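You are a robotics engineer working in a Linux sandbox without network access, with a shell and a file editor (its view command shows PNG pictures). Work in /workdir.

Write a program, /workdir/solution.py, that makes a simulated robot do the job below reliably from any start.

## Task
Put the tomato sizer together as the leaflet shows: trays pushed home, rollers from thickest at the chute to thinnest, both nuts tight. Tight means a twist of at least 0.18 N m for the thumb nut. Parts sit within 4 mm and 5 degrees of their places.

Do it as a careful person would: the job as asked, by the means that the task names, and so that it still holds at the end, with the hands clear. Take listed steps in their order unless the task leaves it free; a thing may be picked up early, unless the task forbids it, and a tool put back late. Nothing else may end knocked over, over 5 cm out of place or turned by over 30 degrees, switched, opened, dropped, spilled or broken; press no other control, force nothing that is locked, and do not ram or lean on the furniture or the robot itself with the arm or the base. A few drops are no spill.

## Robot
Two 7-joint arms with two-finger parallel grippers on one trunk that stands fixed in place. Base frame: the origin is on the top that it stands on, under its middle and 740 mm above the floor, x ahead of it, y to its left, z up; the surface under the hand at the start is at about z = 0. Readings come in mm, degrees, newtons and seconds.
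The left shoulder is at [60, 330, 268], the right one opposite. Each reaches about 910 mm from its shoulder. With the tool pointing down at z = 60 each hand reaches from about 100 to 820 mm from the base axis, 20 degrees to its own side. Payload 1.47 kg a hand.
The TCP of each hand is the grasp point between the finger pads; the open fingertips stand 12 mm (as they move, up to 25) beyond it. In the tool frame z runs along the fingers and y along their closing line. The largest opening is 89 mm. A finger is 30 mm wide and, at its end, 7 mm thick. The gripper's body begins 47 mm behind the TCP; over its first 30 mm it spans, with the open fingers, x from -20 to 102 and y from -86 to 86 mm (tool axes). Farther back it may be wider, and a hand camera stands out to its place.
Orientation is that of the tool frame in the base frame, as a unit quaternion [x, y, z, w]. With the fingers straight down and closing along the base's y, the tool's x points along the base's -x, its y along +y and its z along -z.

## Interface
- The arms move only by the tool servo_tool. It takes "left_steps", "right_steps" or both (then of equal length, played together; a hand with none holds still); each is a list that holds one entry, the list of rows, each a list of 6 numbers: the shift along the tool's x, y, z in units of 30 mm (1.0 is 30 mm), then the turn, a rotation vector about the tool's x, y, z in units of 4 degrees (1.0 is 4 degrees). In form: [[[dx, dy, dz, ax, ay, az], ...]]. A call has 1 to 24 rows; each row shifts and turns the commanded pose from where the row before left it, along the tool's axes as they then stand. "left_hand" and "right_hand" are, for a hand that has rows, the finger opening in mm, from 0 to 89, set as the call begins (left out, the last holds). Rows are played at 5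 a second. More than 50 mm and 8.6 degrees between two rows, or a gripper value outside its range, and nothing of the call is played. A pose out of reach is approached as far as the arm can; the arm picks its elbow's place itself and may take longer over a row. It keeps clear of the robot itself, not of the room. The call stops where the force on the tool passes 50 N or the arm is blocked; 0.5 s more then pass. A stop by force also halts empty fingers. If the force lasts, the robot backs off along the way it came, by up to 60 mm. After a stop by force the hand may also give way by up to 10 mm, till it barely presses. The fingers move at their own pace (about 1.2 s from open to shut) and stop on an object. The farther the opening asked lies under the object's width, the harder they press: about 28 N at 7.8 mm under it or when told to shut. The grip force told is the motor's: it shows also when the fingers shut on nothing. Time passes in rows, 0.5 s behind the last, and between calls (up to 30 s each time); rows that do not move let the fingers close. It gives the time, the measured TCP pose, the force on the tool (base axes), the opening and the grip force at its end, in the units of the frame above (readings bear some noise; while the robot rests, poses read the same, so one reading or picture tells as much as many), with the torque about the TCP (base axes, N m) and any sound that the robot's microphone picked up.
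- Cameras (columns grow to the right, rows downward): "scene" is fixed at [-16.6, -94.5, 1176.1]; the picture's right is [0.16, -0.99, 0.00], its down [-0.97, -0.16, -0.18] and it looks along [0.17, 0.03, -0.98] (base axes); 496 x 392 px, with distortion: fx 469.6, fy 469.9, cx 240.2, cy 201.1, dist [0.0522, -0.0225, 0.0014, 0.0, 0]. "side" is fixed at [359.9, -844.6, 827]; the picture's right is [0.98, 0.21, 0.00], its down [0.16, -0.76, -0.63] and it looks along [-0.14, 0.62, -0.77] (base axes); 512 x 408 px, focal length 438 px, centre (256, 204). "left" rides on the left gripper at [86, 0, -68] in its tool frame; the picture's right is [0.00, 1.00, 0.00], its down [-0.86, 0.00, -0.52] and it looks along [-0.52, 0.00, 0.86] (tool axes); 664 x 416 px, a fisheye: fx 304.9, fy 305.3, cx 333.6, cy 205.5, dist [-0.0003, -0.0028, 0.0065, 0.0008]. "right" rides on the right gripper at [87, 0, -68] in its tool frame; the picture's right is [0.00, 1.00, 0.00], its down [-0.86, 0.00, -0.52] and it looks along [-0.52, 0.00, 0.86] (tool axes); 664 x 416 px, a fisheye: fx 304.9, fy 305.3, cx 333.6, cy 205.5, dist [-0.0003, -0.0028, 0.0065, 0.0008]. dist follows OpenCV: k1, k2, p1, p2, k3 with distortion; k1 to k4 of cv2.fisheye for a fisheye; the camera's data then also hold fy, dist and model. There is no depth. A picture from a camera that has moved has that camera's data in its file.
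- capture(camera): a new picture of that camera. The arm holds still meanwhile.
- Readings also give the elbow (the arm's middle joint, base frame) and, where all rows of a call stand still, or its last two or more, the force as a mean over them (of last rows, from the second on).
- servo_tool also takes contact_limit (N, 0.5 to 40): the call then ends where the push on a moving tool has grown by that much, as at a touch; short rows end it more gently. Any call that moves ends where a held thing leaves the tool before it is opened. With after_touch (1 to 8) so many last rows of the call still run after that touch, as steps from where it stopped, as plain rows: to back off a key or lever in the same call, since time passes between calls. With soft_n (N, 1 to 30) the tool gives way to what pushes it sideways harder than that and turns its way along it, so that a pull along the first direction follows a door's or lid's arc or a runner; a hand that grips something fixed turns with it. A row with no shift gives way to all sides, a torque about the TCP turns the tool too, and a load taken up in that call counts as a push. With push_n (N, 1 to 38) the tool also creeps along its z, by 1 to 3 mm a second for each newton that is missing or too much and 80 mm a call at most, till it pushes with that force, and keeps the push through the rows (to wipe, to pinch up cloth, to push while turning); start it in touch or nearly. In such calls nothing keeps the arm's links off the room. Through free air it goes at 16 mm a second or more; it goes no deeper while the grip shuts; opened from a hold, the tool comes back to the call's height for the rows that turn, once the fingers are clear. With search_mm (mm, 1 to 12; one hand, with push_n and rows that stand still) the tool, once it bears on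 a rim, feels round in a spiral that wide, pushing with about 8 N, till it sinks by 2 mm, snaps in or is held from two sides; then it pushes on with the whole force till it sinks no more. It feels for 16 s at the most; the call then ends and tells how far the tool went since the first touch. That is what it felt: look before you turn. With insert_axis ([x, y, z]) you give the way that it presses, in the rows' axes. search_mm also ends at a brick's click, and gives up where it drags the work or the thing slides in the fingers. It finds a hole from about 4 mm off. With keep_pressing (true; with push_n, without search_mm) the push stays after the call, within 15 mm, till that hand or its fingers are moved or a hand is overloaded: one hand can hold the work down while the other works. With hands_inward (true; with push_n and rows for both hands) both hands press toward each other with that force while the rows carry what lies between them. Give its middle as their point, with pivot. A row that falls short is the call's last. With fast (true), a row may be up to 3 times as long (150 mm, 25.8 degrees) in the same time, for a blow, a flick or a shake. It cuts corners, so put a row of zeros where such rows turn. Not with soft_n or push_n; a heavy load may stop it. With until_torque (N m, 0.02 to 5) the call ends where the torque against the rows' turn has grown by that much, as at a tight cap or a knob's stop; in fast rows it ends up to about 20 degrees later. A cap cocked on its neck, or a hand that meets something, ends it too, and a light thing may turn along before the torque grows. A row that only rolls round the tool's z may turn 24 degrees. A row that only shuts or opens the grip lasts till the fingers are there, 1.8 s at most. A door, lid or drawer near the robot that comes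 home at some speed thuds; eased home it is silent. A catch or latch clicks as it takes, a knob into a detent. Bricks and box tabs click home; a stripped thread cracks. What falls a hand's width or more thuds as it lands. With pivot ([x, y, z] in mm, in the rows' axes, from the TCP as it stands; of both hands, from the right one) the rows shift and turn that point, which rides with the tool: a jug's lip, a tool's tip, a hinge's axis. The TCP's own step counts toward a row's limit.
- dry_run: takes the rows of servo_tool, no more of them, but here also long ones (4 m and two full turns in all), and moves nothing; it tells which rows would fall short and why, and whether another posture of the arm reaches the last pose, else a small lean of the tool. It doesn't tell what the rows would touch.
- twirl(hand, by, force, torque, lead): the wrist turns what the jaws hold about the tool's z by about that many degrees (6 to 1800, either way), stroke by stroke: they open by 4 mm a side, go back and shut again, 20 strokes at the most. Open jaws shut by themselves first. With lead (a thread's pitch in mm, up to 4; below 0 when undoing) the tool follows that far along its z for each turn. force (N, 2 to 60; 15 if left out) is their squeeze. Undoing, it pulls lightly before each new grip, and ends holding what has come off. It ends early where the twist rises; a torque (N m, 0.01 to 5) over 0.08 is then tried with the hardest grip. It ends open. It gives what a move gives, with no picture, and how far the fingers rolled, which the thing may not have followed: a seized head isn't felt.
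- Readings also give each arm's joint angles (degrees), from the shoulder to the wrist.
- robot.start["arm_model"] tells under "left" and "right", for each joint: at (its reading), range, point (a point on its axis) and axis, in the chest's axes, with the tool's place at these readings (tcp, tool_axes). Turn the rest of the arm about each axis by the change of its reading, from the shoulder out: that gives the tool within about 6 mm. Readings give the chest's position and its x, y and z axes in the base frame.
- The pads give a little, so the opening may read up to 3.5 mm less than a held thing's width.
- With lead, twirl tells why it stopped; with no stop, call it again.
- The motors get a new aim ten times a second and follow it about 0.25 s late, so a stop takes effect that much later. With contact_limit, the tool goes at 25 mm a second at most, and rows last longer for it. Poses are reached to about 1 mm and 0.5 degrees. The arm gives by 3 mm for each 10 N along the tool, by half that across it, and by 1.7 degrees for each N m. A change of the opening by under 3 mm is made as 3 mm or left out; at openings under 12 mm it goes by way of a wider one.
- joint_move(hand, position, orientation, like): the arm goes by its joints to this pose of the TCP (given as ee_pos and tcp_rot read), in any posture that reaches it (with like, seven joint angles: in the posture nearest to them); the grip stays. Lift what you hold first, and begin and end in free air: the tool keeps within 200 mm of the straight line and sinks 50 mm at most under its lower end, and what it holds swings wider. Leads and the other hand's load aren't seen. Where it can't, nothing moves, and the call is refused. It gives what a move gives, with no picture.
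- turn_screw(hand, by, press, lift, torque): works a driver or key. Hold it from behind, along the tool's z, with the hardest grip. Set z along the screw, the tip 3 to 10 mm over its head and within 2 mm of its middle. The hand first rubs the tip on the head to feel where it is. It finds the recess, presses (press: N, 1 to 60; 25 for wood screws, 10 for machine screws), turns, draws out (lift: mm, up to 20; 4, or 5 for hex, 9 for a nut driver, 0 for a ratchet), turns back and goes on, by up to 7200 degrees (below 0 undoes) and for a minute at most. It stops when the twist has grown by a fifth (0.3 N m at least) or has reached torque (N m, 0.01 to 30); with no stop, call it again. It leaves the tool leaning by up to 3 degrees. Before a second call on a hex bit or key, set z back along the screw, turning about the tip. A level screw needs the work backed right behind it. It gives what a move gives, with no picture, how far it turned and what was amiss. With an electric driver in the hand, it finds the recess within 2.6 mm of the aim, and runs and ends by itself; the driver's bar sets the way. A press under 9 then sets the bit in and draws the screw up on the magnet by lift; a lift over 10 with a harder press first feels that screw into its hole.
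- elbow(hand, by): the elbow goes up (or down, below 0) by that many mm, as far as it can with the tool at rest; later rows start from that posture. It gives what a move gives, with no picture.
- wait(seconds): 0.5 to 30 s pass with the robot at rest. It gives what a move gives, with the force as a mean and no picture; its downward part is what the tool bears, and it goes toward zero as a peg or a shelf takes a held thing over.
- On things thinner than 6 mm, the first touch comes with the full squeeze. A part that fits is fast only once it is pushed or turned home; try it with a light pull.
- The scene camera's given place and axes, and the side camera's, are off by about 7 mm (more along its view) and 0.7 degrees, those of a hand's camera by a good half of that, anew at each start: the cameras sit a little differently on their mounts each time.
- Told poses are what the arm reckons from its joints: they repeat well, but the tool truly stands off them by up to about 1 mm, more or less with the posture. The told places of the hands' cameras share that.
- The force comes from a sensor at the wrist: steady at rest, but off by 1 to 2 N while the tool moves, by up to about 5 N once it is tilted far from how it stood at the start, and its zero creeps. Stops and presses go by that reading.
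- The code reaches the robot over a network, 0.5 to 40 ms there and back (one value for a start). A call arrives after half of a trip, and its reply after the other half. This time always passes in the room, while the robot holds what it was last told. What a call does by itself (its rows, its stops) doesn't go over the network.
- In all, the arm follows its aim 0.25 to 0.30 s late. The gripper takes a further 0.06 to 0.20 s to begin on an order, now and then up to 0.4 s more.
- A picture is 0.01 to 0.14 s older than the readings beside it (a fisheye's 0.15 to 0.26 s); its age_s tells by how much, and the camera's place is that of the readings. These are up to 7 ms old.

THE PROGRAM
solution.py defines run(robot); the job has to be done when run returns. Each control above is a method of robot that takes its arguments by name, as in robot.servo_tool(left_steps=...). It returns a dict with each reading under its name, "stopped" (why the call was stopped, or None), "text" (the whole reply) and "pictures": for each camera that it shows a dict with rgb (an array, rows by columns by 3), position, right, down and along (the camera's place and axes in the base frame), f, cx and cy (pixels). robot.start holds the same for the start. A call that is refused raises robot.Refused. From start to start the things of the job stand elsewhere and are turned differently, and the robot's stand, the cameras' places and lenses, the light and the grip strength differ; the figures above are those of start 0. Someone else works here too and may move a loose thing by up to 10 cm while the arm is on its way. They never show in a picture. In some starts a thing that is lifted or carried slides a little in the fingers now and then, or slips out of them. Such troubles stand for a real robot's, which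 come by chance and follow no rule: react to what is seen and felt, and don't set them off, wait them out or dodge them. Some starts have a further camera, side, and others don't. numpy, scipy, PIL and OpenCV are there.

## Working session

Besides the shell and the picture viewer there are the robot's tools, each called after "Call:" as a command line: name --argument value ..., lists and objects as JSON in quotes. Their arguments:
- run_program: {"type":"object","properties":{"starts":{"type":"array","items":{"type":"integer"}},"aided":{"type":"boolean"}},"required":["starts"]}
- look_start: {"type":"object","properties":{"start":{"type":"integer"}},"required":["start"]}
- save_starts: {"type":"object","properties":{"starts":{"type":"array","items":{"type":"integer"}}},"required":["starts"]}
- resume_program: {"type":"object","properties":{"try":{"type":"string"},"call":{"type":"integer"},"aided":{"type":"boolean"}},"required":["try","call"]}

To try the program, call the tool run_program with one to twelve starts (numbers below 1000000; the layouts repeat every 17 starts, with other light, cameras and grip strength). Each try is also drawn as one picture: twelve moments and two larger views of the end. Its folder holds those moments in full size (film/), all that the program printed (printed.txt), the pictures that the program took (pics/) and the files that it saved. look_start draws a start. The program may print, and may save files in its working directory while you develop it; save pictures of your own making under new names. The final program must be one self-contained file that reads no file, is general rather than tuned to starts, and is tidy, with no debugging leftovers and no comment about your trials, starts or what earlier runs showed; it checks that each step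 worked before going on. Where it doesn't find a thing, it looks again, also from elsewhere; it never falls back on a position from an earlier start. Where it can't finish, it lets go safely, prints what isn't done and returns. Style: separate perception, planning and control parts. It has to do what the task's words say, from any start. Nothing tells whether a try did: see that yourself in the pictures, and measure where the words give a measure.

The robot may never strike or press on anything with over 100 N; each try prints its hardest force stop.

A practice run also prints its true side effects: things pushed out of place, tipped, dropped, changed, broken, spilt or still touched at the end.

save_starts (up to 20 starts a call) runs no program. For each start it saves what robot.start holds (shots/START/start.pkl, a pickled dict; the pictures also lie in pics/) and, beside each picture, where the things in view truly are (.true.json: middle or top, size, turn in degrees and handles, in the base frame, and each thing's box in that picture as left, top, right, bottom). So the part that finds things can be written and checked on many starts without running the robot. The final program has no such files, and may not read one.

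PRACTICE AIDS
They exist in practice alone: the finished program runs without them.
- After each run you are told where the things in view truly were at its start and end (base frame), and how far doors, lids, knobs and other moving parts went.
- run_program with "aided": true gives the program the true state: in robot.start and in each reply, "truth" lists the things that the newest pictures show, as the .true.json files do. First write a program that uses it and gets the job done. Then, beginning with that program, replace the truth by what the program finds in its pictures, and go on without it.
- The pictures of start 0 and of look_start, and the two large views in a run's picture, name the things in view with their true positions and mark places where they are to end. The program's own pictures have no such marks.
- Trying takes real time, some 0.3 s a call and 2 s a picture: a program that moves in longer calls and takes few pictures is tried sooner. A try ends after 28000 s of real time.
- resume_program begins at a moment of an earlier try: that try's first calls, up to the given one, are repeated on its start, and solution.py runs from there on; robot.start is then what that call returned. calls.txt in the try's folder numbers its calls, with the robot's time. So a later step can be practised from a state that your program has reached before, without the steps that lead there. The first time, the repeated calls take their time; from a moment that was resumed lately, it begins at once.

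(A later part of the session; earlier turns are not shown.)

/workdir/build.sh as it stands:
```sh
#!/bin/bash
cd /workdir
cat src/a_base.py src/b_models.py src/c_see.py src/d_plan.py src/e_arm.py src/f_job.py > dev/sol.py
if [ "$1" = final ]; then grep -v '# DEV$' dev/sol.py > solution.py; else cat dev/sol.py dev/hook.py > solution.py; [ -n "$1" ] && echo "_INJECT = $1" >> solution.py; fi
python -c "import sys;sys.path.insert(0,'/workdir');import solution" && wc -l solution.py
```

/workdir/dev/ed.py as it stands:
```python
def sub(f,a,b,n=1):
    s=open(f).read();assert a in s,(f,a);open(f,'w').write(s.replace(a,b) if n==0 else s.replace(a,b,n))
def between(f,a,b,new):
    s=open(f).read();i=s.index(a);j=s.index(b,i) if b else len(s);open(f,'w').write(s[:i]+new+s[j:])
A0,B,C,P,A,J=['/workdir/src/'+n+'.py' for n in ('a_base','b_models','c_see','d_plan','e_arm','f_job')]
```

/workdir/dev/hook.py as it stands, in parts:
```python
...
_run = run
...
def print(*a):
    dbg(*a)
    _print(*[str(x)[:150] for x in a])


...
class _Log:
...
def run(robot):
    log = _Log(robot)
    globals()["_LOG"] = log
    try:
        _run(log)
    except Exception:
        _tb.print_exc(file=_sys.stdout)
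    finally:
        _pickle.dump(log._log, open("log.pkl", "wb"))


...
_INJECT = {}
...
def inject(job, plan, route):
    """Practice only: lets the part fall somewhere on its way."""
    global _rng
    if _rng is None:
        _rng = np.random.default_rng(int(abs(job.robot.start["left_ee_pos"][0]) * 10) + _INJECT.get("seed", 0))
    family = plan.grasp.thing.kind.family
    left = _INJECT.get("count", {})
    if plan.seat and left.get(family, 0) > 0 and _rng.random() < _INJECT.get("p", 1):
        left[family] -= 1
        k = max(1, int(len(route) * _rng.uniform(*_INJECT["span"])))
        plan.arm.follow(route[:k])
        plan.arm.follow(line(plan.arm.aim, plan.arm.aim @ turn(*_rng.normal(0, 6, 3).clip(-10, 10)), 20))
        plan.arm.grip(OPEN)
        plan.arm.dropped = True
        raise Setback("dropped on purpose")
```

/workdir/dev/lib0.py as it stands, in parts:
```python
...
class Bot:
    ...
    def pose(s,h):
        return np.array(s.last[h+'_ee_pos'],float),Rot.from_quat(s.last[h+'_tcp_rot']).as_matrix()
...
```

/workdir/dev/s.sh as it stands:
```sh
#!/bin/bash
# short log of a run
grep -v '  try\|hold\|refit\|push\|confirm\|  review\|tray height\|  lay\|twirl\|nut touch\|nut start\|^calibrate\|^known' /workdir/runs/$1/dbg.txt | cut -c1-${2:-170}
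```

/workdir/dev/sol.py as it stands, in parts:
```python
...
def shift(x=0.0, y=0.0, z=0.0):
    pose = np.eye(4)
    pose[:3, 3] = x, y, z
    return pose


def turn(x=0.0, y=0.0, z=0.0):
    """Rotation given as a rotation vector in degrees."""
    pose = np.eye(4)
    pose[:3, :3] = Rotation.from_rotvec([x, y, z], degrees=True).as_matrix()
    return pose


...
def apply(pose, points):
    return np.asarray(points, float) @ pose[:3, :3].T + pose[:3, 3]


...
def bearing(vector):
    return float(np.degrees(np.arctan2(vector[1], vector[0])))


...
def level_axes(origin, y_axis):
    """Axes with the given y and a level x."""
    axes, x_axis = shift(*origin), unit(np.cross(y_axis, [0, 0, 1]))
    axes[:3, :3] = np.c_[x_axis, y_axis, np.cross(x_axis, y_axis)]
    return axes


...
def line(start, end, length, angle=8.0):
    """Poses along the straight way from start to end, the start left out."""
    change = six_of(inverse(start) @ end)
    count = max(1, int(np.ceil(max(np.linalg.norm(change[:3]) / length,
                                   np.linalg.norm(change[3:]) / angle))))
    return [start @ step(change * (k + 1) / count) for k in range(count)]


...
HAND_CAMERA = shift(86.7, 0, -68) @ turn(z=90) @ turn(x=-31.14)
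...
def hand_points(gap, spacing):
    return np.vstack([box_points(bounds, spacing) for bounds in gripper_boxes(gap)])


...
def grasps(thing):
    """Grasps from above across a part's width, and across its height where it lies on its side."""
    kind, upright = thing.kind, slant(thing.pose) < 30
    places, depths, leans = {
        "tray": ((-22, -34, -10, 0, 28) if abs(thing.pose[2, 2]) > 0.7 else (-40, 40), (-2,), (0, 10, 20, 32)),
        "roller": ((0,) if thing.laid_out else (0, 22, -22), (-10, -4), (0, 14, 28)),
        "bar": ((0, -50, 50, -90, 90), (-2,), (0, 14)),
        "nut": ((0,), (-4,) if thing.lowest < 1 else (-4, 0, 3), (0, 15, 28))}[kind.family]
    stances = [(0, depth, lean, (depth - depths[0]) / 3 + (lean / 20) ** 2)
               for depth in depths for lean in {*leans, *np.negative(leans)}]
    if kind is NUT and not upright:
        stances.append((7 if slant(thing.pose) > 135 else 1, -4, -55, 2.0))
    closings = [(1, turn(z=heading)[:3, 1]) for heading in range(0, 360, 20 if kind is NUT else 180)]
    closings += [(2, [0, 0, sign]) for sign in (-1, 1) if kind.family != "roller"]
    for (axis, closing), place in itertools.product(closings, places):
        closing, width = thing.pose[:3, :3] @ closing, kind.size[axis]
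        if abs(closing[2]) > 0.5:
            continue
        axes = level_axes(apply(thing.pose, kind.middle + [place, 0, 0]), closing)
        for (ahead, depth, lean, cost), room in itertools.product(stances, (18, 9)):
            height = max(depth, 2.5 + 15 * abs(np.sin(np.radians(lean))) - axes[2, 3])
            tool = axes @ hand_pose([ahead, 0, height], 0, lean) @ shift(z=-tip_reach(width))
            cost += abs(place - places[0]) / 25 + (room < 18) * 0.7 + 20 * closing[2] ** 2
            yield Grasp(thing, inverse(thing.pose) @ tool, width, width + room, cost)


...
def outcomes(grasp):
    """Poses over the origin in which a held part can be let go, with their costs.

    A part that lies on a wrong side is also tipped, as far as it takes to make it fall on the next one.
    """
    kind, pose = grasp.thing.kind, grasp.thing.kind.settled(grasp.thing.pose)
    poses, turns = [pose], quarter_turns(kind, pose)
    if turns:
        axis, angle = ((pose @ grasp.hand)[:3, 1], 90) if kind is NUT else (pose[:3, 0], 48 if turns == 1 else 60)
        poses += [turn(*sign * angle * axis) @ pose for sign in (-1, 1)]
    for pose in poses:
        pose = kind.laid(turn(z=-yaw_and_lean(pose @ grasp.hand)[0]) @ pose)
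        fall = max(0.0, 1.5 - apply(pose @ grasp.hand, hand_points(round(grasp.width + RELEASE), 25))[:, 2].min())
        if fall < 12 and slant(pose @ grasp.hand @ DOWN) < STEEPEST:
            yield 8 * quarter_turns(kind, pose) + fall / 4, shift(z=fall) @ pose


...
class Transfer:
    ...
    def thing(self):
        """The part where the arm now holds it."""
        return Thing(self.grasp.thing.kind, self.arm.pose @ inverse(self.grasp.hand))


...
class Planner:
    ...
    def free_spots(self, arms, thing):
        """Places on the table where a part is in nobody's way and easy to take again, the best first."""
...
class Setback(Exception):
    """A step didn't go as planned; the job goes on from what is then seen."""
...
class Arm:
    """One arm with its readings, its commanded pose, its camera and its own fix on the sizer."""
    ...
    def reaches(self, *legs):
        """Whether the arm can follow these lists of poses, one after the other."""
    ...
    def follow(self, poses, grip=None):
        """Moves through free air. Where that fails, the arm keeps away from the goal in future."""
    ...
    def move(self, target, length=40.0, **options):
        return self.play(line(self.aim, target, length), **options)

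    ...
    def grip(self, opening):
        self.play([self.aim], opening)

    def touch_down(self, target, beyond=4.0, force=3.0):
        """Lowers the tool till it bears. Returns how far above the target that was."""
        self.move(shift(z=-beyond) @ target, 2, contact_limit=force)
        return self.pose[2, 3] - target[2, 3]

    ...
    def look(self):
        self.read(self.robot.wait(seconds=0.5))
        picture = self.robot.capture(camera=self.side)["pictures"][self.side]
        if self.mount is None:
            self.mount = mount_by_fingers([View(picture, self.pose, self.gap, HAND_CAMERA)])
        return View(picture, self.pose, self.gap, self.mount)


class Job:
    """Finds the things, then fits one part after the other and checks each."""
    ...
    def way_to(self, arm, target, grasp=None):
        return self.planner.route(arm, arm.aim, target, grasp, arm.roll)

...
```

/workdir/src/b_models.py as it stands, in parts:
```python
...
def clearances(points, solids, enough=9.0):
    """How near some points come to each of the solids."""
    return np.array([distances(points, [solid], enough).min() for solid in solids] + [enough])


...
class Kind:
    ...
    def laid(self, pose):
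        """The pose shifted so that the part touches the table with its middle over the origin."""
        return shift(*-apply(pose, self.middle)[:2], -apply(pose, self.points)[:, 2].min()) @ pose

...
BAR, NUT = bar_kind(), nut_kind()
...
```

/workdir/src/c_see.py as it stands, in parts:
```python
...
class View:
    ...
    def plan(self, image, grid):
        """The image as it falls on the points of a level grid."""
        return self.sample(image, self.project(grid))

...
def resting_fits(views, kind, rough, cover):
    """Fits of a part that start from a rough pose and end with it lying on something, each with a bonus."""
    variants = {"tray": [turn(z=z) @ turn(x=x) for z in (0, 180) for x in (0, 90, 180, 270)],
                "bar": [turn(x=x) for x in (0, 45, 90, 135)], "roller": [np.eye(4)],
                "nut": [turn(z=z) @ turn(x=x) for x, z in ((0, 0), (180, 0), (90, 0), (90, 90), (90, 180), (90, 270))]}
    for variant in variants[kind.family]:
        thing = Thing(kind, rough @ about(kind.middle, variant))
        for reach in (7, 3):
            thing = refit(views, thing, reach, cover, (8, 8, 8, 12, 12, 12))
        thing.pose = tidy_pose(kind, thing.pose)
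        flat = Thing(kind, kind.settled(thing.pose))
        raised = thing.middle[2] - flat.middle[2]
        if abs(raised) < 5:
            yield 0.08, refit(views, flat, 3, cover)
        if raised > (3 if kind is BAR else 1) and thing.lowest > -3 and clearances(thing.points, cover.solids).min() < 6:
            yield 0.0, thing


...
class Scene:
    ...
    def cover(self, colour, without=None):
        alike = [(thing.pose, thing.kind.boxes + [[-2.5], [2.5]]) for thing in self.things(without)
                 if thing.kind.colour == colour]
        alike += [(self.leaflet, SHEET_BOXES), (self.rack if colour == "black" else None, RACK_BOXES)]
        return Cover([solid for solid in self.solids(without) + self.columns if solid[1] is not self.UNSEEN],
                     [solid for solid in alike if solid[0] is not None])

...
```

```bash
cd /workdir && dev/s.sh 021_start2 | sed -n 1,30p; grep -n "try" runs/021_start2/dbg.txt | sed -n 1,14p; python dev/h.py calls 021_start2 215 246 | cut -c1-220
```

```text
PLAN green tray right 125.7 #63
Trying again: dropped on purpose. #76
  LOST at [ -89.7 -170.5  170.4] from [-187.4 -292.9   -0.1] #76
  TRUTH green tray [] #82
lead green tray [ 329.1 -127.9    0. ] #82
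  locate green tray 3 4974 [ 320.5 -186.2   24.4] [ 321.7 -185.9   17. ] 180 0.0 0.74 0.5 1.0 [(1.02, 180), (0.86, 180), (0.85, 0), (0.75, 0)] #97
PLAN yellow tray right 186.7 #100
Trying again: the fingers didn't close on the yellow tray. #105
lead yellow tray [ 273.9 -376.4    0. ] #107
  locate yellow tray 3 5849 [ 335.6 -294.4   19.2] [ 333.6 -296.9   17. ] 0 -0.0 0.94 0.97 1.0 [(1.41, 0), (1.15, 0), (1.02, 180), (0.87, 180)] #124
PLAN yellow tray right 246.1 #127
PLAN red tray right 299.3 #159
PLAN aside right 346.7 #190
lead green tray [ 281.8 -275.1    0. ] #201
  locate green tray 3 4807 [ 267.  -279.2   21.4] [ 266.7 -280.1   17. ] 180 0.0 0.83 0.5 1.0 [(1.11, 180), (0.94, 180), (0.87, 0), (0.73, 0)] #216
PLAN aside right 408.0 #219
lead green tray [ 281.7 -235.1    0. ] #230
  locate green tray 3 4176 [ 287.5 -207.    24.8] [ 285.5 -206.1   17. ] 180 0.0 0.67 0.5 1.0 [(0.95, 180), (0.78, 180), (0.76, 0), (0.67, 0)] #245
PLAN aside right 463.5 #247
lead green tray [ 281.7 -235.1    0. ] #258
  locate green tray 3 4687 [ 264.4 -234.6   26.8] [ 264.1 -232.4   17. ] 180 0.0 0.8 0.5 1.0 [(1.08, 180), (0.88, 0), (0.86, 180), (0.73, 0)] #273
PLAN aside right 528.0 #276
lead green tray [ 281.8 -275.1    0. ] #287
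  locate green tray 3 4664 [ 256.9 -269.    26.3] [ 255.8 -268.    17. ] 180 0.0 0.77 0.5 1.0 [(1.05, 180), (0.9, 180), (0.82, 0), (0.73, 0)] #301
PLAN aside right 587.8 #304
lead green tray [ 281.7 -235.1    0. ] #315
  locate green tray 3 4310 [ 292.6 -271.4   25.9] [ 291.6 -272.    17. ] 180 0.0 0.58 0.5 1.0 [(0.86, 180), (0.68, 180), (0.64, 0), (0.57, 0)] #330
PLAN aside right 646.9 #332
lead green tray [ 281.7 -235.1    0. ] #343
  locate green tray 3 4711 [ 268.8 -235.1   27. ] [ 269.3 -233.8   17. ] 180 0.0 0.77 0.5 1.0 [(1.05, 180), (0.87, 180), (0.86, 0), (0.72, 0)] #357
4:  try right green tray [ 161.   32.   37. -222.   -0.  -10.] [ 478.   65.   53. -245.   -0.  -10.] 68.0 True True #61
13:  try right yellow tray [205. -10.  37. -32.   0.  10.] [426.  62.  53. -62.  -0.  10.] 68.0 True True #98
19:  try right yellow tray [270.   9.  38. -56.   0.  -0.] [430.  61.  53. -61.   0.  -0.] 68.0 True True #125
25:  push try right 26 [ 416.   64.   39. -244.   -0.   12.] True #148
28:  try right red tray [ 285.   56.   38. -243.   -0.   -0.] [ 374.   58.   53. -238.   -0.   -0.] 68.0 True True #158
34:  push try right 26 [ 366.   60.   39. -240.    0.   12.] True #180
37:  try right aside green tray [ 292.   33.   38. -254.    0.   -0.] [ 252.   18.   88. -288.   60.   -0.] 68.0 True True #189
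42:  try right aside green tray [ 220.   20.   37. -110.   -0.  -10.] [ 257.   17.   89. -197.  -60.   -6.] 68.0 True True #217
47:  try right aside green tray [ 276.   26.   38. -211.   -0.   -0.] [ 250.   17.   88. -287.   60.   -0.] 68.0 True True #246
52:  try right aside green tray [ 219.   21.   37. -111.    0.  -10.] [240.   8.  89. -98. -60.  -6.] 68.0 True True #274
57:  try right aside green tray [ 201.   13.   37. -100.    0.  -10.] [ 230.   29.   89. -209.   60.   -6.] 68.0 True True #302
62:  try right aside green tray [ 222.   15.   37. -198.    0.  -10.] [ 249.   18.   89. -107.  -60.   -6.] 68.0 True True #331
67:  try right aside green tray [ 223.   21.   37. -113.    0.  -10.] [240.   8.  89. -98. -60.  -6.] 68.0 True True #358
72:  try right aside green tray [202.  12.  37. -98.   0. -10.] [ 249.   18.   89. -107.  -60.   -6.] 68.0 True True #386
215 note examine
216 dry_run 23 {} ['every row is in reach']
217 servo_tool 24 {'right_hand': 89.0} 405.5 [325.6, -243.6, 125.8] [-0.1, 0.6, 0.3] 88.7 [ 147   39 -126  156   30   60  -51] []
218 servo_tool 10 {'right_hand': 89.0} 408.0 [266.8, -254.1, 106.7] [0.3, 0.5, 0.0] 88.7 [ 165   54 -129  169   34   61  -90] []
219 wait 0 {'seconds': 0.5} 409.0 [266.9, -254.0, 106.7] [0.0, 0.5, 0.3] 88.7 [ 165   54 -129  169   34   61  -90] []
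220 capture {'camera': 'right'}
221 servo_tool 5 {'right_hand': 68.0} 410.8 [266.5, -254.6, 94.8] [0.3, 0.5, 0.6] 67.9 [ 160   57 -122  170   42   61  -95] []
222 servo_tool 17 {'contact_limit': 6} 414.7 [266.8, -255.1, 36.1] [-0.2, 0.1, 0.2] 67.9 [ 154   43 -107  172   51   44  -96] []
223 servo_tool 1 {'right_hand': 0.0} 416.6 [267.0, -254.9, 36.2] [-0.3, 0.2, 1.0] 49.9 [ 154   43 -107  172   51   44  -96] []
224 servo_tool 5 {'contact_limit': 12} 418.1 [266.4, -255.2, 55.9] [-0.3, 0.3, -0.1] 49.9 [ 157   49 -113  172   48   51  -95] []
225 servo_tool 4 {} 419.5 [266.2, -255.0, 106.3] [0.0, 0.4, -0.2] 49.9 [ 160   59 -124  169   40   64  -95] []
226 servo_tool 19 {} 423.8 [305.9, -255.6, 89.0] [-0.3, 0.3, 0.1] 49.9 [  83   -3 -107  157   50   71  -62] []
227 servo_tool 21 {'contact_limit': 3.0} 428.6 [306.7, -255.5, 50.4] [-0.1, 0.8, 0.1] 49.9 [  92  -21 -118  157   40   55  -59] []
228 servo_tool 1 {'right_hand': 58.0} 429.5 [306.7, -255.5, 50.4] [0.0, 0.6, 0.2] 58.0 [  92  -21 -118  157   40   55  -59] []
229 servo_tool 5 {} 431.2 [304.3, -286.1, 102.9] [-0.2, 0.3, 0.4] 58.0 [  82    0 -112  154   46   77  -63] []
230 dry_run 24 {} ['every row is in reach']
231 servo_tool 24 {'right_hand': 89.0} 436.6 [317.3, -221.0, 173.8] [0.0, 0.6, 0.6] 88.7 [ 152   44 -132  151   28   71 -134] []
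232 servo_tool 6 {'right_hand': 89.0} 438.3 [274.9, -231.1, 184.3] [0.0, 0.7, 0.4] 88.7 [ 164   59 -145  161   31   75 -154] []
233 wait 0 {'seconds': 0.5} 439.3 [275.1, -231.0, 184.3] [0.1, 0.5, 0.4] 88.7 [ 164   59 -145  161   31   75 -154] []
234 capture {'camera': 'right'}
235 dry_run 16 {} ['every row is in reach']
236 servo_tool 16 {'right_hand': 89.0} 443.2 [281.3, -227.2, 184.5] [0.0, 0.6, 0.4] 88.7 [ 152   65 -136  158   40   81 -103] []
237 wait 0 {'seconds': 0.5} 444.2 [281.4, -227.0, 184.5] [-0.3, 0.7, 0.3] 88.7 [ 152   65 -136  158   40   81 -103] []
238 capture {'camera': 'right'}
239 dry_run 24 {} ['every row is in reach']
240 servo_tool 24 {'right_hand': 89.0} 449.7 [318.9, -223.2, 184.8] [-0.1, 0.4, 0.4] 88.7 [ 130   74 -124  151   53   91   19] []
241 servo_tool 10 {'right_hand': 89.0} 452.2 [281.8, -243.0, 184.0] [-0.3, 0.6, 0.2] 88.7 [ 136   79 -130  158   49   93   63] []
242 wait 0 {'seconds': 0.5} 453.2 [282.0, -242.9, 184.0] [-0.1, 0.5, 0.3] 88.7 [ 136   79 -130  158   49   93   63] []
243 capture {'camera': 'right'}
244 note examine
245 dry_run 23 {} ['every row is in reach']
```

```bash
cd /workdir/dev && cat > e9.py <<'E'
from ed import *
sub(P,'''        "tray": ((-22, -34, -10, 0, 28) if abs(thing.pose[2, 2]) > 0.7 else (-40, 40), (-2,), (0, 10, 20, 32)),
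''','''        "tray": ((-22, -34, -10, 0, 28) if abs(thing.pose[2, 2]) > 0.7 else (-40, 40),
                 (6,) if thing.pose[2, 2] < -0.7 else (-2,), (0, 10, 20, 32)),
''')
sub(P,"        if fall < 12 and slant","        if fall < (12 if kind is NUT else 5) and slant")
sub(C,'''        if raised > (3 if kind is BAR else 1) and thing.lowest > -3 and clearances(thing.points, cover.solids).min() < 6:
            yield 0.0, thing
''','''        room = clearances(thing.points, cover.solids).min()
        if raised > (3 if kind is BAR else 1) and thing.lowest > -3 and room < 6 and (room > -5 or kind is not NUT):
            yield 0.0, thing
''')
sub('/workdir/dev/hook.py','''    try:
        _run(log)
''','''    try:
        job = Job(log)
        job.scene.upset |= set(_INJECT.get("upset", ()))
        job.run()
''')
E
python e9.py && cd .. && ./build.sh '{"upset":["green"]}' && cd dev && cat t13.py && python t13.py 2>&1 | tail -30; sed -n 60,75p ../runs/021_start2/calls.txt | cut -c1-150
```

```text
2234 solution.py
from fake import *
run=sys.argv[1]
cases=[(9,NUT,turn(180)),(9,NUT,turn(0,90)),(9,NUT,turn(z=70)@turn(0,90)),(9,NUT,turn(z=200)@turn(0,70)),(7,BAR,turn(z=30)@turn(90)),(0,TRAYS[0],turn(z=30)@turn(90)),(0,TRAYS[0],turn(z=60)@turn(180)),(3,ROLLERS[0],turn(z=20)),(6,ROLLERS[3],turn(z=20))]
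for k,kind,P in cases:
    job=scene_of(run);fit_up_to(job,k);S=job.scene
    old=S.known(kind)[0]
    spot=job.planner.free_spots(job.arms,old)[3][1]
    old.pose=tidy_pose(kind,shift(*spot[:2,3])@kind.settled(P))
    for o in S.known(kind)[1:]: S.forget(o)
    print('==',kind.name,round(slant(old.pose)),spot[:2,3].round())
    for move in range(5):
        t0=time.time();seats=next(filter(None,map(job.waiting,STEPS)))[:1];plan=None
        for plans in job.transfers(seats):
            for p in itertools.islice(plans,60):
                if job.planner.route(p.arm,shift(z=HOVER)@p.grasp.tool,p.tools()[0],p.grasp): plan=p;break
            if plan: break
        print('  ',round(time.time()-t0,1),plan and show(plan))
        if not plan or plan.seat: break
        plan.grasp.thing.pose=tidy_pose(plan.grasp.thing.kind,plan.grasp.thing.kind.settled(plan.way[-1]))
Traceback (most recent call last):
  File "/workdir/dev/t13.py", line 2, in <module>
    run=sys.argv[1]
        ~~~~~~~~^^^
IndexError: list index out of range
60 119.2 s dry_run
61 124.7 s servo_tool
62 125.7 s servo_tool
63 126.7 s wait
64 126.7 s capture
65 128.5 s servo_tool
66 134.0 s servo_tool
67 135.9 s servo_tool
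68 136.9 s wait
69 136.9 s capture
70 138.8 s servo_tool
71 140.2 s servo_tool
72 142.4 s servo_tool
73 143.1 s servo_tool
74 144.5 s servo_tool
75 145.2 s servo_tool
```

```bash
cd /workdir/dev && python t13.py 019_start4 2>&1 | tail -30; sed -n 75,82p ../runs/021_start2/calls.txt | cut -c1-150
```

```text
== thumb nut 180 [481. 164.]
   1.0 ('left', 'aside', 'grasp slant', 28, 'w', np.float64(27.0), np.float64(45.0), '-> slant', 90, 'tool', 62, 'fall', np.float64(-0.1), 'at', [395.0, 158.0], 'settles', 90)
   0.5 ('left', 'aside', 'grasp slant', 28, 'w', np.float64(27.0), np.float64(45.0), '-> slant', 0, 'tool', 62, 'fall', np.float64(5.8), 'at', [401.0, 164.0], 'settles', 0)
   1.7 ('right', 'seat', 'grasp slant', 0, 'w', np.float64(27.0), np.float64(45.0), '-> slant', 0, 'tool', 0, 'fall', np.float64(89.9), 'at', [452.0, -156.0], 'settles', 0)
== thumb nut 90 [481. 164.]
   0.7 ('left', 'aside', 'grasp slant', 28, 'w', np.float64(27.0), np.float64(45.0), '-> slant', 0, 'tool', 62, 'fall', np.float64(5.8), 'at', [441.0, 204.0], 'settles', 0)
   3.5 ('left', 'seat', 'grasp slant', 0, 'w', np.float64(27.0), np.float64(45.0), '-> slant', 0, 'tool', 0, 'fall', np.float64(89.9), 'at', [452.0, -156.0], 'settles', 0)
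== thumb nut 90 [481. 164.]
   0.7 ('left', 'aside', 'grasp slant', 28, 'w', np.float64(27.0), np.float64(45.0), '-> slant', 0, 'tool', 62, 'fall', np.float64(5.8), 'at', [441.0, 204.0], 'settles', 0)
   3.6 ('left', 'seat', 'grasp slant', 0, 'w', np.float64(27.0), np.float64(45.0), '-> slant', 0, 'tool', 0, 'fall', np.float64(89.9), 'at', [452.0, -156.0], 'settles', 0)
== thumb nut 90 [481. 164.]
   0.6 ('right', 'aside', 'grasp slant', 28, 'w', np.float64(27.0), np.float64(45.0), '-> slant', 0, 'tool', 62, 'fall', np.float64(5.8), 'at', [480.0, 124.0], 'settles', 0)
   2.0 ('right', 'seat', 'grasp slant', 0, 'w', np.float64(27.0), np.float64(45.0), '-> slant', 0, 'tool', 0, 'fall', np.float64(89.9), 'at', [452.0, -156.0], 'settles', 0)
== keeper bar 90 [ 438. -516.]
   1.5 ('right', 'aside', 'grasp slant', 0, 'w', np.float64(12.0), np.float64(30.0), '-> slant', 90, 'tool', 0, 'fall', np.float64(-0.1), 'at', [438.0, -510.0], 'settles', 90)
   1.5 ('right', 'aside', 'grasp slant', 0, 'w', np.float64(12.0), np.float64(30.0), '-> slant', 90, 'tool', 0, 'fall', np.float64(-0.1), 'at', [438.0, -510.0], 'settles', 90)
   1.5 ('right', 'aside', 'grasp slant', 0, 'w', np.float64(12.0), np.float64(30.0), '-> slant', 90, 'tool', 0, 'fall', np.float64(-0.1), 'at', [438.0, -510.0], 'settles', 90)
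   1.5 ('right', 'aside', 'grasp slant', 0, 'w', np.float64(12.0), np.float64(30.0), '-> slant', 90, 'tool', 0, 'fall', np.float64(-0.1), 'at', [438.0, -510.0], 'settles', 90)
   1.5 ('right', 'aside', 'grasp slant', 0, 'w', np.float64(12.0), np.float64(30.0), '-> slant', 90, 'tool', 0, 'fall', np.float64(-0.1), 'at', [438.0, -510.0], 'settles', 90)
== green tray 90 [ 158. -555.]
   0.4 ('right', 'aside', 'grasp slant', 0, 'w', np.float64(34.0), np.float64(52.0), '-> slant', 42, 'tool', 48, 'fall', np.float64(-0.1), 'at', [118.0, -606.0], 'settles', 0)
   0.2 ('right', 'seat', 'grasp slant', 0, 'w', np.float64(50.0), np.float64(68.0), '-> slant', 0, 'tool', 0, 'fall', np.float64(3.9), 'at', [324.0, -98.0], 'settles', 0)
== green tray 180 [ 158. -555.]
   2.1 ('right', 'aside', 'grasp slant', 0, 'w', np.float64(50.0), np.float64(68.0), '-> slant', 120, 'tool', 60, 'fall', np.float64(3.6), 'at', [118.0, -570.0], 'settles', 90)
   0.4 ('right', 'aside', 'grasp slant', 0, 'w', np.float64(34.0), np.float64(52.0), '-> slant', 42, 'tool', 48, 'fall', np.float64(-0.1), 'at', [118.0, -606.0], 'settles', 0)
   0.2 ('right', 'seat', 'grasp slant', 0, 'w', np.float64(50.0), np.float64(68.0), '-> slant', 0, 'tool', 0, 'fall', np.float64(3.9), 'at', [324.0, -98.0], 'settles', 0)
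== thickest roller 0 [521. 204.]
   0.3 ('left', 'seat', 'grasp slant', 0, 'w', np.float64(40.0), np.float64(58.0), '-> slant', 0, 'tool', 0, 'fall', np.float64(49.9), 'at', [400.0, -72.0], 'settles', 0)
== thinnest roller 0 [481. 244.]
   0.6 ('right', 'seat', 'grasp slant', 14, 'w', np.float64(22.0), np.float64(40.0), '-> slant', 0, 'tool', 14, 'fall', np.float64(58.9), 'at', [399.0, -240.0], 'settles', 0)
75 145.2 s servo_tool
76 146.0 s servo_tool
77 146.7 s servo_tool
78 151.9 s servo_tool
79 151.9 s capture
80 151.9 s capture
81 152.1 s dry_run
82 157.4 s servo_tool
```

```bash
cd /workdir/dev && cat > e10.py <<'E'
from ed import *
sub(P,'''        "bar": ((0, -50, 50, -90, 90), (-2,), (0, 14)),
''','''        "bar": ((0, -50, 50, -90, 90), (-2,) if upright else (2.5,), (0, 14)),
''')
sub('/workdir/dev/hook.py','''    left = _INJECT.get("count", {})
''','''    left = _INJECT.get("count", {})
    if plan.seat and _INJECT.get("tip", {}).get(family):
        angle = _INJECT["tip"].pop(family)
        arm = plan.arm
        _, spot = job.planner.free_spots(job.arms, plan.grasp.thing)[0]
        thing = plan.grasp.thing
        for heading in (0, 180):
            pose = thing.kind.laid(turn(z=bearing(spot[:, 0]) + heading) @ turn(x=angle))
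            tool = shift(*spot[:2, 3], 3) @ pose @ plan.grasp.hand
            tool = shift(z=max(0, 1.5 - apply(tool, hand_points(round(plan.grasp.width + 8), 25))[:, 2].min())) @ tool
            way = job.way_to(arm, shift(z=50) @ tool, plan.grasp)
            if way and arm.reaches(way, [tool]):
                arm.follow(way)
                arm.touch_down(tool, 0)
                arm.grip(plan.grasp.width + 8)
                arm.follow(line(arm.aim, arm.aim @ shift(z=-40), 8))
                arm.dropped = True
                raise Setback("tipped on purpose")
''')
E
python e10.py && cd .. && ./build.sh '{"upset":["green"],"tip":{"bar":85}}' && cd dev && python t13.py 019_start4 2>&1 | grep -A4 bar
```

```text
2251 solution.py
== keeper bar 90 [ 438. -516.]
   0.5 ('right', 'aside', 'grasp slant', 0, 'w', np.float64(12.0), np.float64(30.0), '-> slant', 42, 'tool', 48, 'fall', np.float64(2.5), 'at', [438.0, -512.0], 'settles', 0)
   0.2 ('right', 'seat', 'grasp slant', 0, 'w', np.float64(16.0), np.float64(34.0), '-> slant', 0, 'tool', 0, 'fall', np.float64(77.9), 'at', [452.0, -156.0], 'settles', 0)
== green tray 90 [ 158. -555.]
   0.4 ('right', 'aside', 'grasp slant', 0, 'w', np.float64(34.0), np.float64(52.0), '-> slant', 42, 'tool', 48, 'fall', np.float64(-0.1), 'at', [118.0, -606.0], 'settles', 0)
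```

Call:
resume_program --try "021_start2" --call 78 --aided true

```text
start 2: the program ran to its end; ended at 3341 s after 1591 calls; force stops 0; side effects: none; picture: runs/022_start2/film.png
truly, at the start (base frame, mm): catch tray middle [201.0, -246.0, 17.0], turned -101.0 degrees; catch tray middle [264.0, -367.0, 17.0], turned -132.0 degrees; catch tray middle [227.0, -96.0, 17.0], turned -99.0 degrees; thickest roller middle [216.0, 242.0, 30.0], turned -105.0 degrees; thick roller middle [245.0, 354.0, 30.0], turned -105.0 degrees; thin roller middle [201.0, 186.0, 30.0], turned -105.0 degrees; thinnest roller middle [230.0, 298.0, 30.0], turned -105.0 degrees; keeper bar middle [405.0, -337.0, 6.0], turned -93.0 degrees; keeper bar middle [446.0, -304.0, 6.0], turned -91.0 degrees; thumb nut middle [587.0, 341.0, 9.0], turned 25.0 degrees; thumb nut middle [557.0, 415.0, 9.0], turned -143.0 degrees; leaflet middle [591.0, 58.0, 133.0], turned -87.0 degrees; roller rack middle [223.0, 270.0, 17.0], turned -105.0 degrees
truly, at the end (base frame, mm): catch tray middle [377.0, 103.0, 21.0], turned -90.0 degrees; catch tray middle [377.0, 44.0, 21.0], turned -90.0 degrees; catch tray middle [377.0, -14.0, 21.0], turned -90.0 degrees; thickest roller middle [400.0, 129.0, 70.0], turned -90.0 degrees; thick roller middle [400.0, 72.0, 70.0], turned -90.0 degrees; thin roller middle [400.0, 16.0, 70.0], turned -90.0 degrees; thinnest roller middle [399.0, -39.0, 70.0], turned -90.0 degrees; keeper bar middle [349.0, 45.0, 84.0], turned -90.0 degrees; keeper bar middle [453.0, 46.0, 84.0], turned -90.0 degrees; thumb nut middle [348.0, 45.0, 99.0], turned -77.0 degrees; thumb nut middle [452.0, 45.0, 99.0], turned 114.0 degrees; guide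 roller middle [265.0, 660.0, 25.0], turned -90.0 degrees; guide roller middle [265.0, 590.0, 25.0], turned -90.0 degrees; retaining cap middle [345.0, 660.0, 8.0], turned -90.0 degrees; retaining cap middle [345.0, 590.0, 8.0], turned -90.0 degrees; peel plate middle [425.0, 625.0, 36.0], turned -90.0 degrees
Trying again: the right arm didn't get through: it fell short.
Trying again: tipped on purpose.
Trying again: the part slipped out of the right hand.
The sizer is put together.
```

```bash
cd /workdir && dev/s.sh 022_start2; grep -c . runs/022_start2/dbg.txt
```

```text
Trying again: the right arm didn't get through: it fell short. #23
lead green tray [ 315.3 -181.     0. ] #84
  locate green tray 3 3867 [ 320.6 -183.9   26. ] [ 322.4 -185.9   19.7] 179 2.0 0.63 0.5 1.0 [(0.83, 179), (0.75, 180), (0.66, 180), (0.62, 0)] #104
PLAN aside right 328.0 #106
lead green tray [ 321.3 -194.9    0. ] #117
  locate green tray 3 3980 [ 324.1 -177.9   26.3] [ 323.5 -177.1   17. ] 180 0.0 0.62 0.5 1.0 [(0.9, 180), (0.76, 0), (0.75, 180), (0.67, 0)] #132
lead red tray [247.5 -95.3   0. ] #132
PLAN red tray right 395.4 #140
PLAN yellow tray right 446.5 #172
PLAN aside right 503.2 #205
lead green tray [ 201.2 -115.1    0. ] #216
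  locate green tray 3 4160 [ 183.  -116.    26.4] [ 181.7 -113.7   17. ] 180 0.0 0.67 0.5 1.0 [(0.95, 180), (0.78, 180), (0.73, 0), (0.63, 0)] #230
PLAN aside right 560.0 #233
lead green tray [ 281.3 -235.     0. ] #244
  locate green tray 3 3877 [ 285.1 -219.    26.4] [ 283.6 -218.9   17. ] 180 0.0 0.65 0.5 1.0 [(0.93, 180), (0.8, 180), (0.74, 0), (0.66, 0)] #259
PLAN aside right 616.3 #261
lead green tray [ 201.2 -115.1    0. ] #272
  locate green tray 3 4180 [ 187.6 -115.3   26.1] [ 186.6 -113.8   17. ] 180 0.0 0.65 0.5 1.0 [(0.93, 180), (0.77, 180), (0.73, 0), (0.65, 0)] #286
PLAN aside right 670.5 #289
lead green tray [ 281.3 -235.     0. ] #300
  locate green tray 3 4127 [ 285.4 -249.7   26.1] [ 284.  -249.8   17. ] 180 0.0 0.57 0.5 1.0 [(0.85, 180), (0.69, 180), (0.64, 0), (0.57, 0)] #315
PLAN aside right 726.9 #317
lead green tray [ 201.2 -115.1    0. ] #328
  locate green tray 3 4127 [ 180.8 -113.2   26. ] [ 179.5 -112.1   17. ] 180 0.0 0.65 0.5 1.0 [(0.93, 180), (0.77, 180), (0.71, 0), (0.61, 0)] #342
PLAN aside right 784.3 #345
lead green tray [ 281.3 -235.     0. ] #356
  locate green tray 3 3928 [ 281.3 -245.    29.2] [ 280.5 -247.1   25. ] 90 0.0 0.8 0.51 1.0 [(1.09, 90), (0.87, 90), (0.83, 90), (0.75, 90)] #371
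PLAN aside right 837.9 #373
lead green tray [ 281.4 -275.     0. ] #384
  locate green tray 3 4971 [ 295.2 -277.8   19.8] [ 294.  -276.3   17. ] 0 -0.0 0.9 0.78 1.0 [(1.3, 0), (1.08, 0), (0.79, 180), (0.72, 180)] #398
PLAN green tray right 892.5 #401
PLAN thickest roller left 954.9 #435
PLAN thick roller left 983.9 #455
PLAN thin roller left 1013.6 #475
PLAN thinnest roller left 1043.5 #495
PLAN back keeper bar right 1084.5 #517
Trying again: tipped on purpose. #533
  LOST at [ -18.  -359.6   66.4] from [   4.1 -381.5   -0.3] #533
  TRUTH keeper bar [] #537
lead keeper bar [ 360.7 -315.     0. ] #537
  locate keeper bar 3 1357 [ 317.4 -313.6   11.5] [ 317.7 -315.8    8. ] 90 0.0 0.91 0.38 1.0 [(1.29, 90)] #552
PLAN back keeper bar right 1151.2 #555
PLAN aside right 1182.5 #578
lead keeper bar [ 321.5 -314.9    0. ] #589
  locate keeper bar 3 1212 [ 323.5 -308.6   12.7] [ 321.9 -309.1    8. ] 90 0.0 0.82 0.18 1.0 [(1.04, 90), (0.58, 0), (0.57, 0)] #604
PLAN aside right 1232.5 #606
lead keeper bar [ 321.5 -314.9    0. ] #617
  locate keeper bar 3 1151 [ 321.3 -322.8   11.3] [ 321.5 -322.8    8. ] 90 0.0 0.78 0.24 1.0 [(1.05, 90), (1.04, 90), (0.56, 0)] #632
PLAN aside right 1281.3 #634
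lead keeper bar [ 321.5 -314.9    0. ] #645
  locate keeper bar 3 1232 [ 326.8 -319.3   11.9] [ 322.3 -320.1    8. ] 90 -0.0 0.83 0.14 1.0 [(1.02, 90), (1.01, 90), (0.59, 0)] #660
PLAN aside right 1330.0 #662
lead keeper bar [ 321.5 -314.9    0. ] #673
  locate keeper bar 3 1227 [ 320.8 -322.7   11.2] [ 320.8 -321.6    8. ] 90 0.0 0.85 0.24 1.0 [(1.12, 90), (0.58, 0)] #688
PLAN aside right 1378.9 #690
lead keeper bar [ 321.5 -314.9    0. ] #701
  locate keeper bar 3 1166 [ 322.2 -322.8   11.5] [ 321.9 -322.5    8. ] 90 0.0 0.79 0.32 1.0 [(1.13, 90), (1.12, 90), (0.56, 0)] #716
PLAN aside right 1428.1 #718
lead keeper bar [ 321.5 -314.9    0. ] #729
  locate keeper bar 3 1211 [ 322.6 -321.6   11.4] [ 322.9 -320.3    8. ] 90 -0.0 0.88 0.2 1.0 [(1.12, 90), (1.11, 90), (0.57, 0), (0.47, 0)] #744
PLAN aside right 1476.8 #746
lead keeper bar [ 321.5 -314.9    0. ] #757
  locate keeper bar 3 1280 [ 319.7 -321.6   13.2] [ 320.5 -320.4    8. ] 90 0.0 0.88 0.21 1.0 [(1.13, 90), (1.12, 90), (0.6, 0)] #772
PLAN aside right 1525.5 #774
lead keeper bar [ 321.5 -314.9    0. ] #785
  locate keeper bar 3 1275 [ 321.  -320.4   11.8] [ 322.6 -321.     8. ] 90 0.0 0.9 0.27 1.0 [(1.2, 90), (1.17, 90), (0.56, 0)] #800
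PLAN aside right 1574.3 #802
lead keeper bar [ 321.5 -314.9    0. ] #813
  locate keeper bar 3 1214 [ 323.6 -307.9   11.7] [ 321.8 -309.     8. ] 90 0.0 0.86 0.23 1.0 [(1.12, 90), (1.02, 90), (1.01, 90), (0.34, 0)] #828
PLAN aside right 1623.0 #830
lead keeper bar [ 321.5 -314.9    0. ] #841
  locate keeper bar 3 1165 [ 322.4 -307.4   12.2] [ 321.5 -307.2    8. ] 90 -0.0 0.86 0.16 1.0 [(1.06, 90), (0.57, 0)] #856
PLAN aside right 1672.2 #858
lead keeper bar [ 321.5 -314.9    0. ] #869
  locate keeper bar 3 1213 [ 322.2 -320.5   11.3] [ 322.2 -320.2    8. ] 90 0.0 0.84 0.21 1.0 [(1.09, 90), (1.08, 90), (0.57, 0)] #884
PLAN aside right 1721.0 #886
lead keeper bar [ 321.5 -314.9    0. ] #897
  locate keeper bar 3 1194 [ 322.2 -322.4   11.8] [ 322.  -321.6    8. ] 90 -0.0 0.87 0.18 1.0 [(1.09, 90), (0.54, 0), (0.44, 0)] #912
PLAN aside right 1770.0 #914
lead keeper bar [ 321.5 -314.9    0. ] #925
  locate keeper bar 3 1263 [ 321.6 -321.6   11.6] [ 321.9 -320.6    8. ] 90 0.0 0.93 0.18 1.0 [(1.16, 90), (1.15, 90), (0.53, 0), (0.48, 0)] #940
PLAN aside right 1818.7 #942
lead keeper bar [ 321.5 -314.9    0. ] #953
  locate keeper bar 3 1148 [ 323.2 -322.    11.6] [ 321.4 -322.2    8. ] 90 -0.0 0.82 0.25 1.0 [(1.1, 90), (1.09, 90), (0.57, 0)] #968
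PLAN aside right 1867.7 #970
lead keeper bar [ 321.5 -314.9    0. ] #981
  locate keeper bar 3 1104 [ 321.4 -323.5   11.4] [ 321.6 -322.3    8. ] 90 0.0 0.81 0.35 1.0 [(1.17, 90), (0.61, 0)] #996
PLAN aside right 1916.8 #998
lead keeper bar [ 321.5 -314.9    0. ] #1009
  locate keeper bar 3 1147 [ 316.9 -322.5   11.2] [ 321.1 -322.5    8. ] 90 0.0 0.87 0.33 1.0 [(1.21, 90), (1.14, 90), (1.13, 90), (0.57, 0)] #1024
PLAN aside right 1966.0 #1026
lead keeper bar [ 321.5 -314.9    0. ] #1037
  locate keeper bar 3 1152 [ 322.2 -307.1   11.8] [ 322.3 -306.9    8. ] 90 -0.0 0.91 0.19 1.0 [(1.14, 90), (0.58, 0), (0.57, 0)] #1052
PLAN aside right 2014.4 #1054
lead keeper bar [ 321.5 -314.9    0. ] #1065
  locate keeper bar 3 1128 [ 322.  -322.7   11.4] [ 321.1 -322.4    8. ] 90 -0.0 0.78 0.22 1.0 [(1.04, 90), (1.03, 90), (0.57, 0), (0.56, 0)] #1080
PLAN aside right 2063.2 #1082
lead keeper bar [ 321.5 -314.9    0. ] #1093
  locate keeper bar 3 1132 [ 326.  -321.4   11.6] [ 321.6 -321.8    8. ] 90 0.0 0.8 0.19 1.0 [(1.03, 90), (1.02, 90), (0.59, 0)] #1108
PLAN aside right 2112.6 #1110
lead keeper bar [ 321.5 -314.9    0. ] #1121
  locate keeper bar 3 1173 [ 324.2 -321.7   11.6] [ 321.8 -322.3    8. ] 90 0.0 0.85 0.27 1.0 [(1.14, 90), (1.13, 90), (0.59, 0)] #1136
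PLAN aside right 2161.4 #1138
lead keeper bar [ 321.5 -314.9    0. ] #1149
  locate keeper bar 3 1125 [ 322.8 -306.8   11.5] [ 321.3 -306.9    8. ] 90 -0.0 0.92 0.14 1.0 [(1.11, 90), (0.56, 0)] #1164
PLAN aside right 2210.4 #1166
lead keeper bar [ 321.5 -314.9    0. ] #1177
  locate keeper bar 3 1168 [ 323.7 -322.     9.9] [ 322.1 -322.3    8. ] 90 -0.0 0.81 0.24 1.0 [(1.08, 90), (0.58, 0)] #1192
PLAN aside right 2259.2 #1194
lead keeper bar [ 321.5 -314.9    0. ] #1205
  locate keeper bar 3 1193 [ 322.8 -319.3   10.9] [ 321.4 -320.1    8. ] 90 -0.0 0.81 0.26 1.0 [(1.1, 90), (1.09, 90), (0.58, 0)] #1220
PLAN aside right 2308.2 #1222
lead keeper bar [ 321.5 -314.9    0. ] #1233
  locate keeper bar 3 1120 [ 322.3 -322.1   11. ] [ 321.3 -322.2    8. ] 90 0.0 0.78 0.22 1.0 [(1.03, 90), (0.56, 0)] #1248
PLAN aside right 2357.6 #1250
lead keeper bar [ 321.5 -314.9    0. ] #1261
  locate keeper bar 3 1234 [ 319.7 -319.9   11. ] [ 322.1 -320.5    8. ] 90 0.0 0.86 0.19 1.0 [(1.1, 90), (1.09, 90), (0.45, 0)] #1276
PLAN aside right 2406.3 #1278
lead keeper bar [ 321.5 -314.9    0. ] #1289
  locate keeper bar 3 1196 [ 322.8 -322.5   12.3] [ 320.7 -322.7    8. ] 90 -0.0 0.83 0.15 1.0 [(1.03, 90), (0.45, 0)] #1304
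PLAN aside right 2455.3 #1306
lead keeper bar [ 321.5 -314.9    0. ] #1317
  locate keeper bar 3 1198 [ 324.7 -320.4   11.8] [ 321.7 -321.1    8. ] 90 0.0 0.81 0.18 1.0 [(1.04, 90), (0.56, 0)] #1332
PLAN aside right 2504.6 #1334
lead keeper bar [ 321.5 -314.9    0. ] #1345
  locate keeper bar 3 1225 [ 321.  -319.6   12.1] [ 321.5 -319.7    8. ] 90 0.0 0.81 0.17 1.0 [(1.03, 90), (1.02, 90), (0.57, 0)] #1360
PLAN aside right 2554.0 #1362
lead keeper bar [ 321.5 -314.9    0. ] #1373
  locate keeper bar 3 1179 [ 322.1 -322.8   11.5] [ 321.6 -321.9    8. ] 90 0.0 0.88 0.21 1.0 [(1.13, 90), (0.57, 0)] #1388
PLAN aside right 2603.6 #1390
Trying again: the part slipped out of the right hand. #1397
  LOST at [ -80.4 -366.2   89.5] from [ -80.1 -360.5    7.7] #1397
  TRUTH keeper bar [] #1400
lead keeper bar [ 321.1 -321.     0. ] #1400
  locate keeper bar 3 1142 [ 319.8 -321.6   11.2] [ 321.  -320.8    8. ] 90 0.0 0.84 0.22 1.0 [(1.09, 90), (0.57, 0)] #1415
PLAN aside right 2651.5 #1417
lead keeper bar [ 321.5 -314.9    0. ] #1428
  locate keeper bar 3 1287 [ 320.  -321.2   10.9] [ 321. -321.    8.] 90 0.0 0.85 0.18 1.0 [(1.07, 90), (0.56, 0)] #1443
PLAN aside right 2700.5 #1445
lead keeper bar [ 321.5 -314.9    0. ] #1456
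  locate keeper bar 3 1124 [ 320.8 -323.    11.5] [ 322. -322.    8.] 90 0.0 0.78 0.13 1.0 [(0.97, 90), (0.96, 90), (0.58, 0)] #1471
PLAN aside right 2749.8 #1473
lead keeper bar [ 321.5 -314.9    0. ] #1484
  locate keeper bar 3 1227 [ 319.1 -322.4   11.4] [ 320.9 -321.3    8. ] 90 0.0 0.86 0.25 1.0 [(1.14, 90), (0.58, 0), (0.57, 0)] #1499
PLAN aside right 2798.9 #1501
lead keeper bar [ 321.5 -314.9    0. ] #1512
  locate keeper bar 3 1201 [ 320.7 -319.8   11.3] [ 322.2 -320.3    8. ] 90 0.0 0.86 0.21 1.0 [(1.1, 90), (0.44, 0)] #1527
PLAN aside right 2848.0 #1529
lead keeper bar [ 321.5 -314.9    0. ] #1540
  locate keeper bar 3 1293 [ 324.9 -307.9   10.7] [ 321.5 -308.1    6. ] 0 -0.0 0.83 0.59 1.0 [(1.38, 0), (0.94, 90)] #1555
PLAN front keeper bar right 2896.5 #1557
PLAN back thumb nut left 2940.2 #1583
PLAN front thumb nut left 3129.4 #1613
The sizer is put together. #1657
325
```

```bash
cd /workdir && python dev/h.py calls 022_start2 233 245 | cut -c1-200;  python dev/h.py calls 022_start2 606 618 | cut -c1-200; grep -n "servo\|capture" runs/022_start2/calls.txt | sed -n 1,3p; head -5 runs/022_start2/calls.txt; awk '$2>570 && $2<590' runs/022_start2/calls.txt;  awk '$2>1240 && $2<1256' runs/022_start2/calls.txt
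```

```text
233 wait 0 {'seconds': 0.5} 561.0 [182.6, -135.8, 116.7] [0.4, 0.2, 0.6] 88.7 [115 -74 -59 166 -57  81  12] []
234 capture {'camera': 'right'}
235 servo_tool 5 {'right_hand': 68.0} 562.7 [182.4, -136.4, 104.1] [0.1, 0.1, 0.5] 67.9 [114 -73 -62 168 -59  79  12] []
236 servo_tool 17 {'contact_limit': 6} 566.6 [182.6, -136.6, 46.9] [0.1, 0.1, 0.6] 67.9 [116 -67 -77 170 -73  70  14] []
237 servo_tool 1 {'right_hand': 0.0} 568.5 [182.5, -136.6, 46.9] [0.3, 0.2, 1.0] 49.9 [116 -67 -77 170 -73  70  14] []
238 servo_tool 5 {'contact_limit': 12} 570.1 [182.9, -137.2, 66.5] [0.2, 0.3, 0.3] 49.9 [115 -70 -72 170 -68  74  13] []
239 servo_tool 4 {} 571.4 [182.5, -137.0, 116.2] [0.3, 0.2, 0.1] 49.9 [114 -74 -59 167 -57  81  12] []
240 servo_tool 22 {} 576.5 [258.7, -260.0, 88.9] [0.1, 0.3, 0.1] 49.9 [  33  -87 -108  168  -47   68    6] []
241 servo_tool 21 {'contact_limit': 3.0} 581.3 [259.4, -258.9, 49.2] [0.1, 0.5, 0.2] 49.9 [  37  -86 -117  166  -54   64    3] []
242 servo_tool 1 {'right_hand': 58.0} 582.4 [260.0, -258.1, 49.4] [0.1, 0.4, 0.9] 58.3 [  37  -86 -117  166  -54   64    3] []
243 servo_tool 5 {} 584.0 [258.7, -288.9, 102.4] [0.0, 0.2, 0.4] 58.3 [  31  -88 -102  165  -41   74    4] []
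244 dry_run 24 {} ['every row is in reach']
606 wait 0 {'seconds': 0.5} 1233.5 [322.5, -309.7, 105.2] [0.6, 1.8, 0.4] 88.7 [ 65 -61 -64 162 -57  70  48] []
607 capture {'camera': 'right'}
608 servo_tool 5 {'right_hand': 30.0} 1235.2 [322.2, -308.7, 94.0] [0.9, 1.9, 0.0] 30.4 [ 65 -59 -66 163 -58  67  49] []
609 servo_tool 17 {'contact_limit': 6} 1239.1 [322.2, -308.6, 35.9] [0.3, 1.4, 0.5] 30.4 [ 72 -53 -82 164 -71  57  53] []
610 servo_tool 1 {'right_hand': 0.0} 1240.5 [322.3, -308.7, 35.9] [0.5, 1.6, 0.5] 11.9 [ 72 -53 -82 164 -71  57  53] []
611 servo_tool 5 {'contact_limit': 12} 1242.0 [321.9, -308.8, 56.2] [0.4, 1.9, -0.9] 11.9 [ 69 -55 -76 164 -66  60  51] []
612 servo_tool 4 {} 1243.3 [322.7, -309.3, 106.1] [0.8, 2.2, -0.9] 11.9 [ 65 -60 -63 162 -56  69  48] []
613 servo_tool 13 {} 1246.5 [322.2, -294.9, 71.9] [0.8, 1.9, -0.7] 11.9 [101   5 -64 151 -37  64  63] []
614 servo_tool 21 {'contact_limit': 3.0} 1251.2 [322.0, -295.3, 31.1] [0.5, 2.2, -0.8] 11.9 [ 96  19 -58 152 -27  52  58] []
615 servo_tool 1 {'right_hand': 20.0} 1252.2 [321.9, -295.3, 31.1] [0.8, 1.9, 0.6] 19.7 [ 96  20 -58 152 -28  51  59] []
616 servo_tool 5 {} 1253.7 [322.2, -269.6, 90.1] [1.0, 2.1, 0.2] 19.7 [103   3 -63 148 -35  70  64] []
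617 dry_run 24 {} ['every row is in reach']
1:1 5.4 s servo_tool
2:2 9.6 s servo_tool
3:3 14.9 s servo_tool
1 5.4 s servo_tool
2 9.6 s servo_tool
3 14.9 s servo_tool
4 19.3 s servo_tool
5 19.3 s capture
309 570.1 s servo_tool
310 571.4 s servo_tool
311 576.5 s servo_tool
312 581.3 s servo_tool
313 582.4 s servo_tool
314 584.0 s servo_tool
315 584.0 s dry_run
316 589.5 s servo_tool
664 1240.5 s servo_tool
665 1242.0 s servo_tool
666 1243.3 s servo_tool
667 1246.5 s servo_tool
668 1251.2 s servo_tool
669 1252.2 s servo_tool
670 1253.7 s servo_tool
671 1253.8 s dry_run
```

```bash
cd /workdir && cat > dev/exp1.py <<'E'


def run(robot):
    globals()["_LOG"] = log = _Log(robot)
    arm = Arm(log, "right")
    arm.mount = HAND_CAMERA
    fam = "tray" if arm.gap > 30 else "bar"
    ims = []
    def see(tag):
        v = arm.look()
        T = [t for t in log._log[-1][2].get("truth") or [] if t["name"].endswith(fam)]
        T = sorted(T, key=lambda t: np.linalg.norm(t["centre"] - arm.pose[:3, 3]))[:1]
        print(tag, arm.pose[:3, 3], arm.gap, [(np.round(t["centre"], 1), t["tilt"]) for t in T])
        ims.append(v.picture["rgb"][::-1, ::-1, ::-1])
    see("held")
    arm.grip(arm.gap + 8)
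    see("open")
    for k in range(5):
        arm.move(shift(*4 * level_axes([0, 0, 0], arm.aim[:3, 1])[:3, 2]) @ arm.aim, 2)
        see("back")
    arm.move(shift(*20 * level_axes([0, 0, 0], arm.aim[:3, 1])[:3, 2]) @ arm.aim, 4)
    see("out")
    cv2.imwrite("m.png", np.vstack([np.hstack([cv2.resize(i[:300, 130:530], None, fx=.9, fy=.9) for i in ims[k:k + 4]]) for k in (0, 4)]))
E
cat dev/sol.py dev/hook.py dev/exp1.py > solution.py
```

```text
(no output)
```

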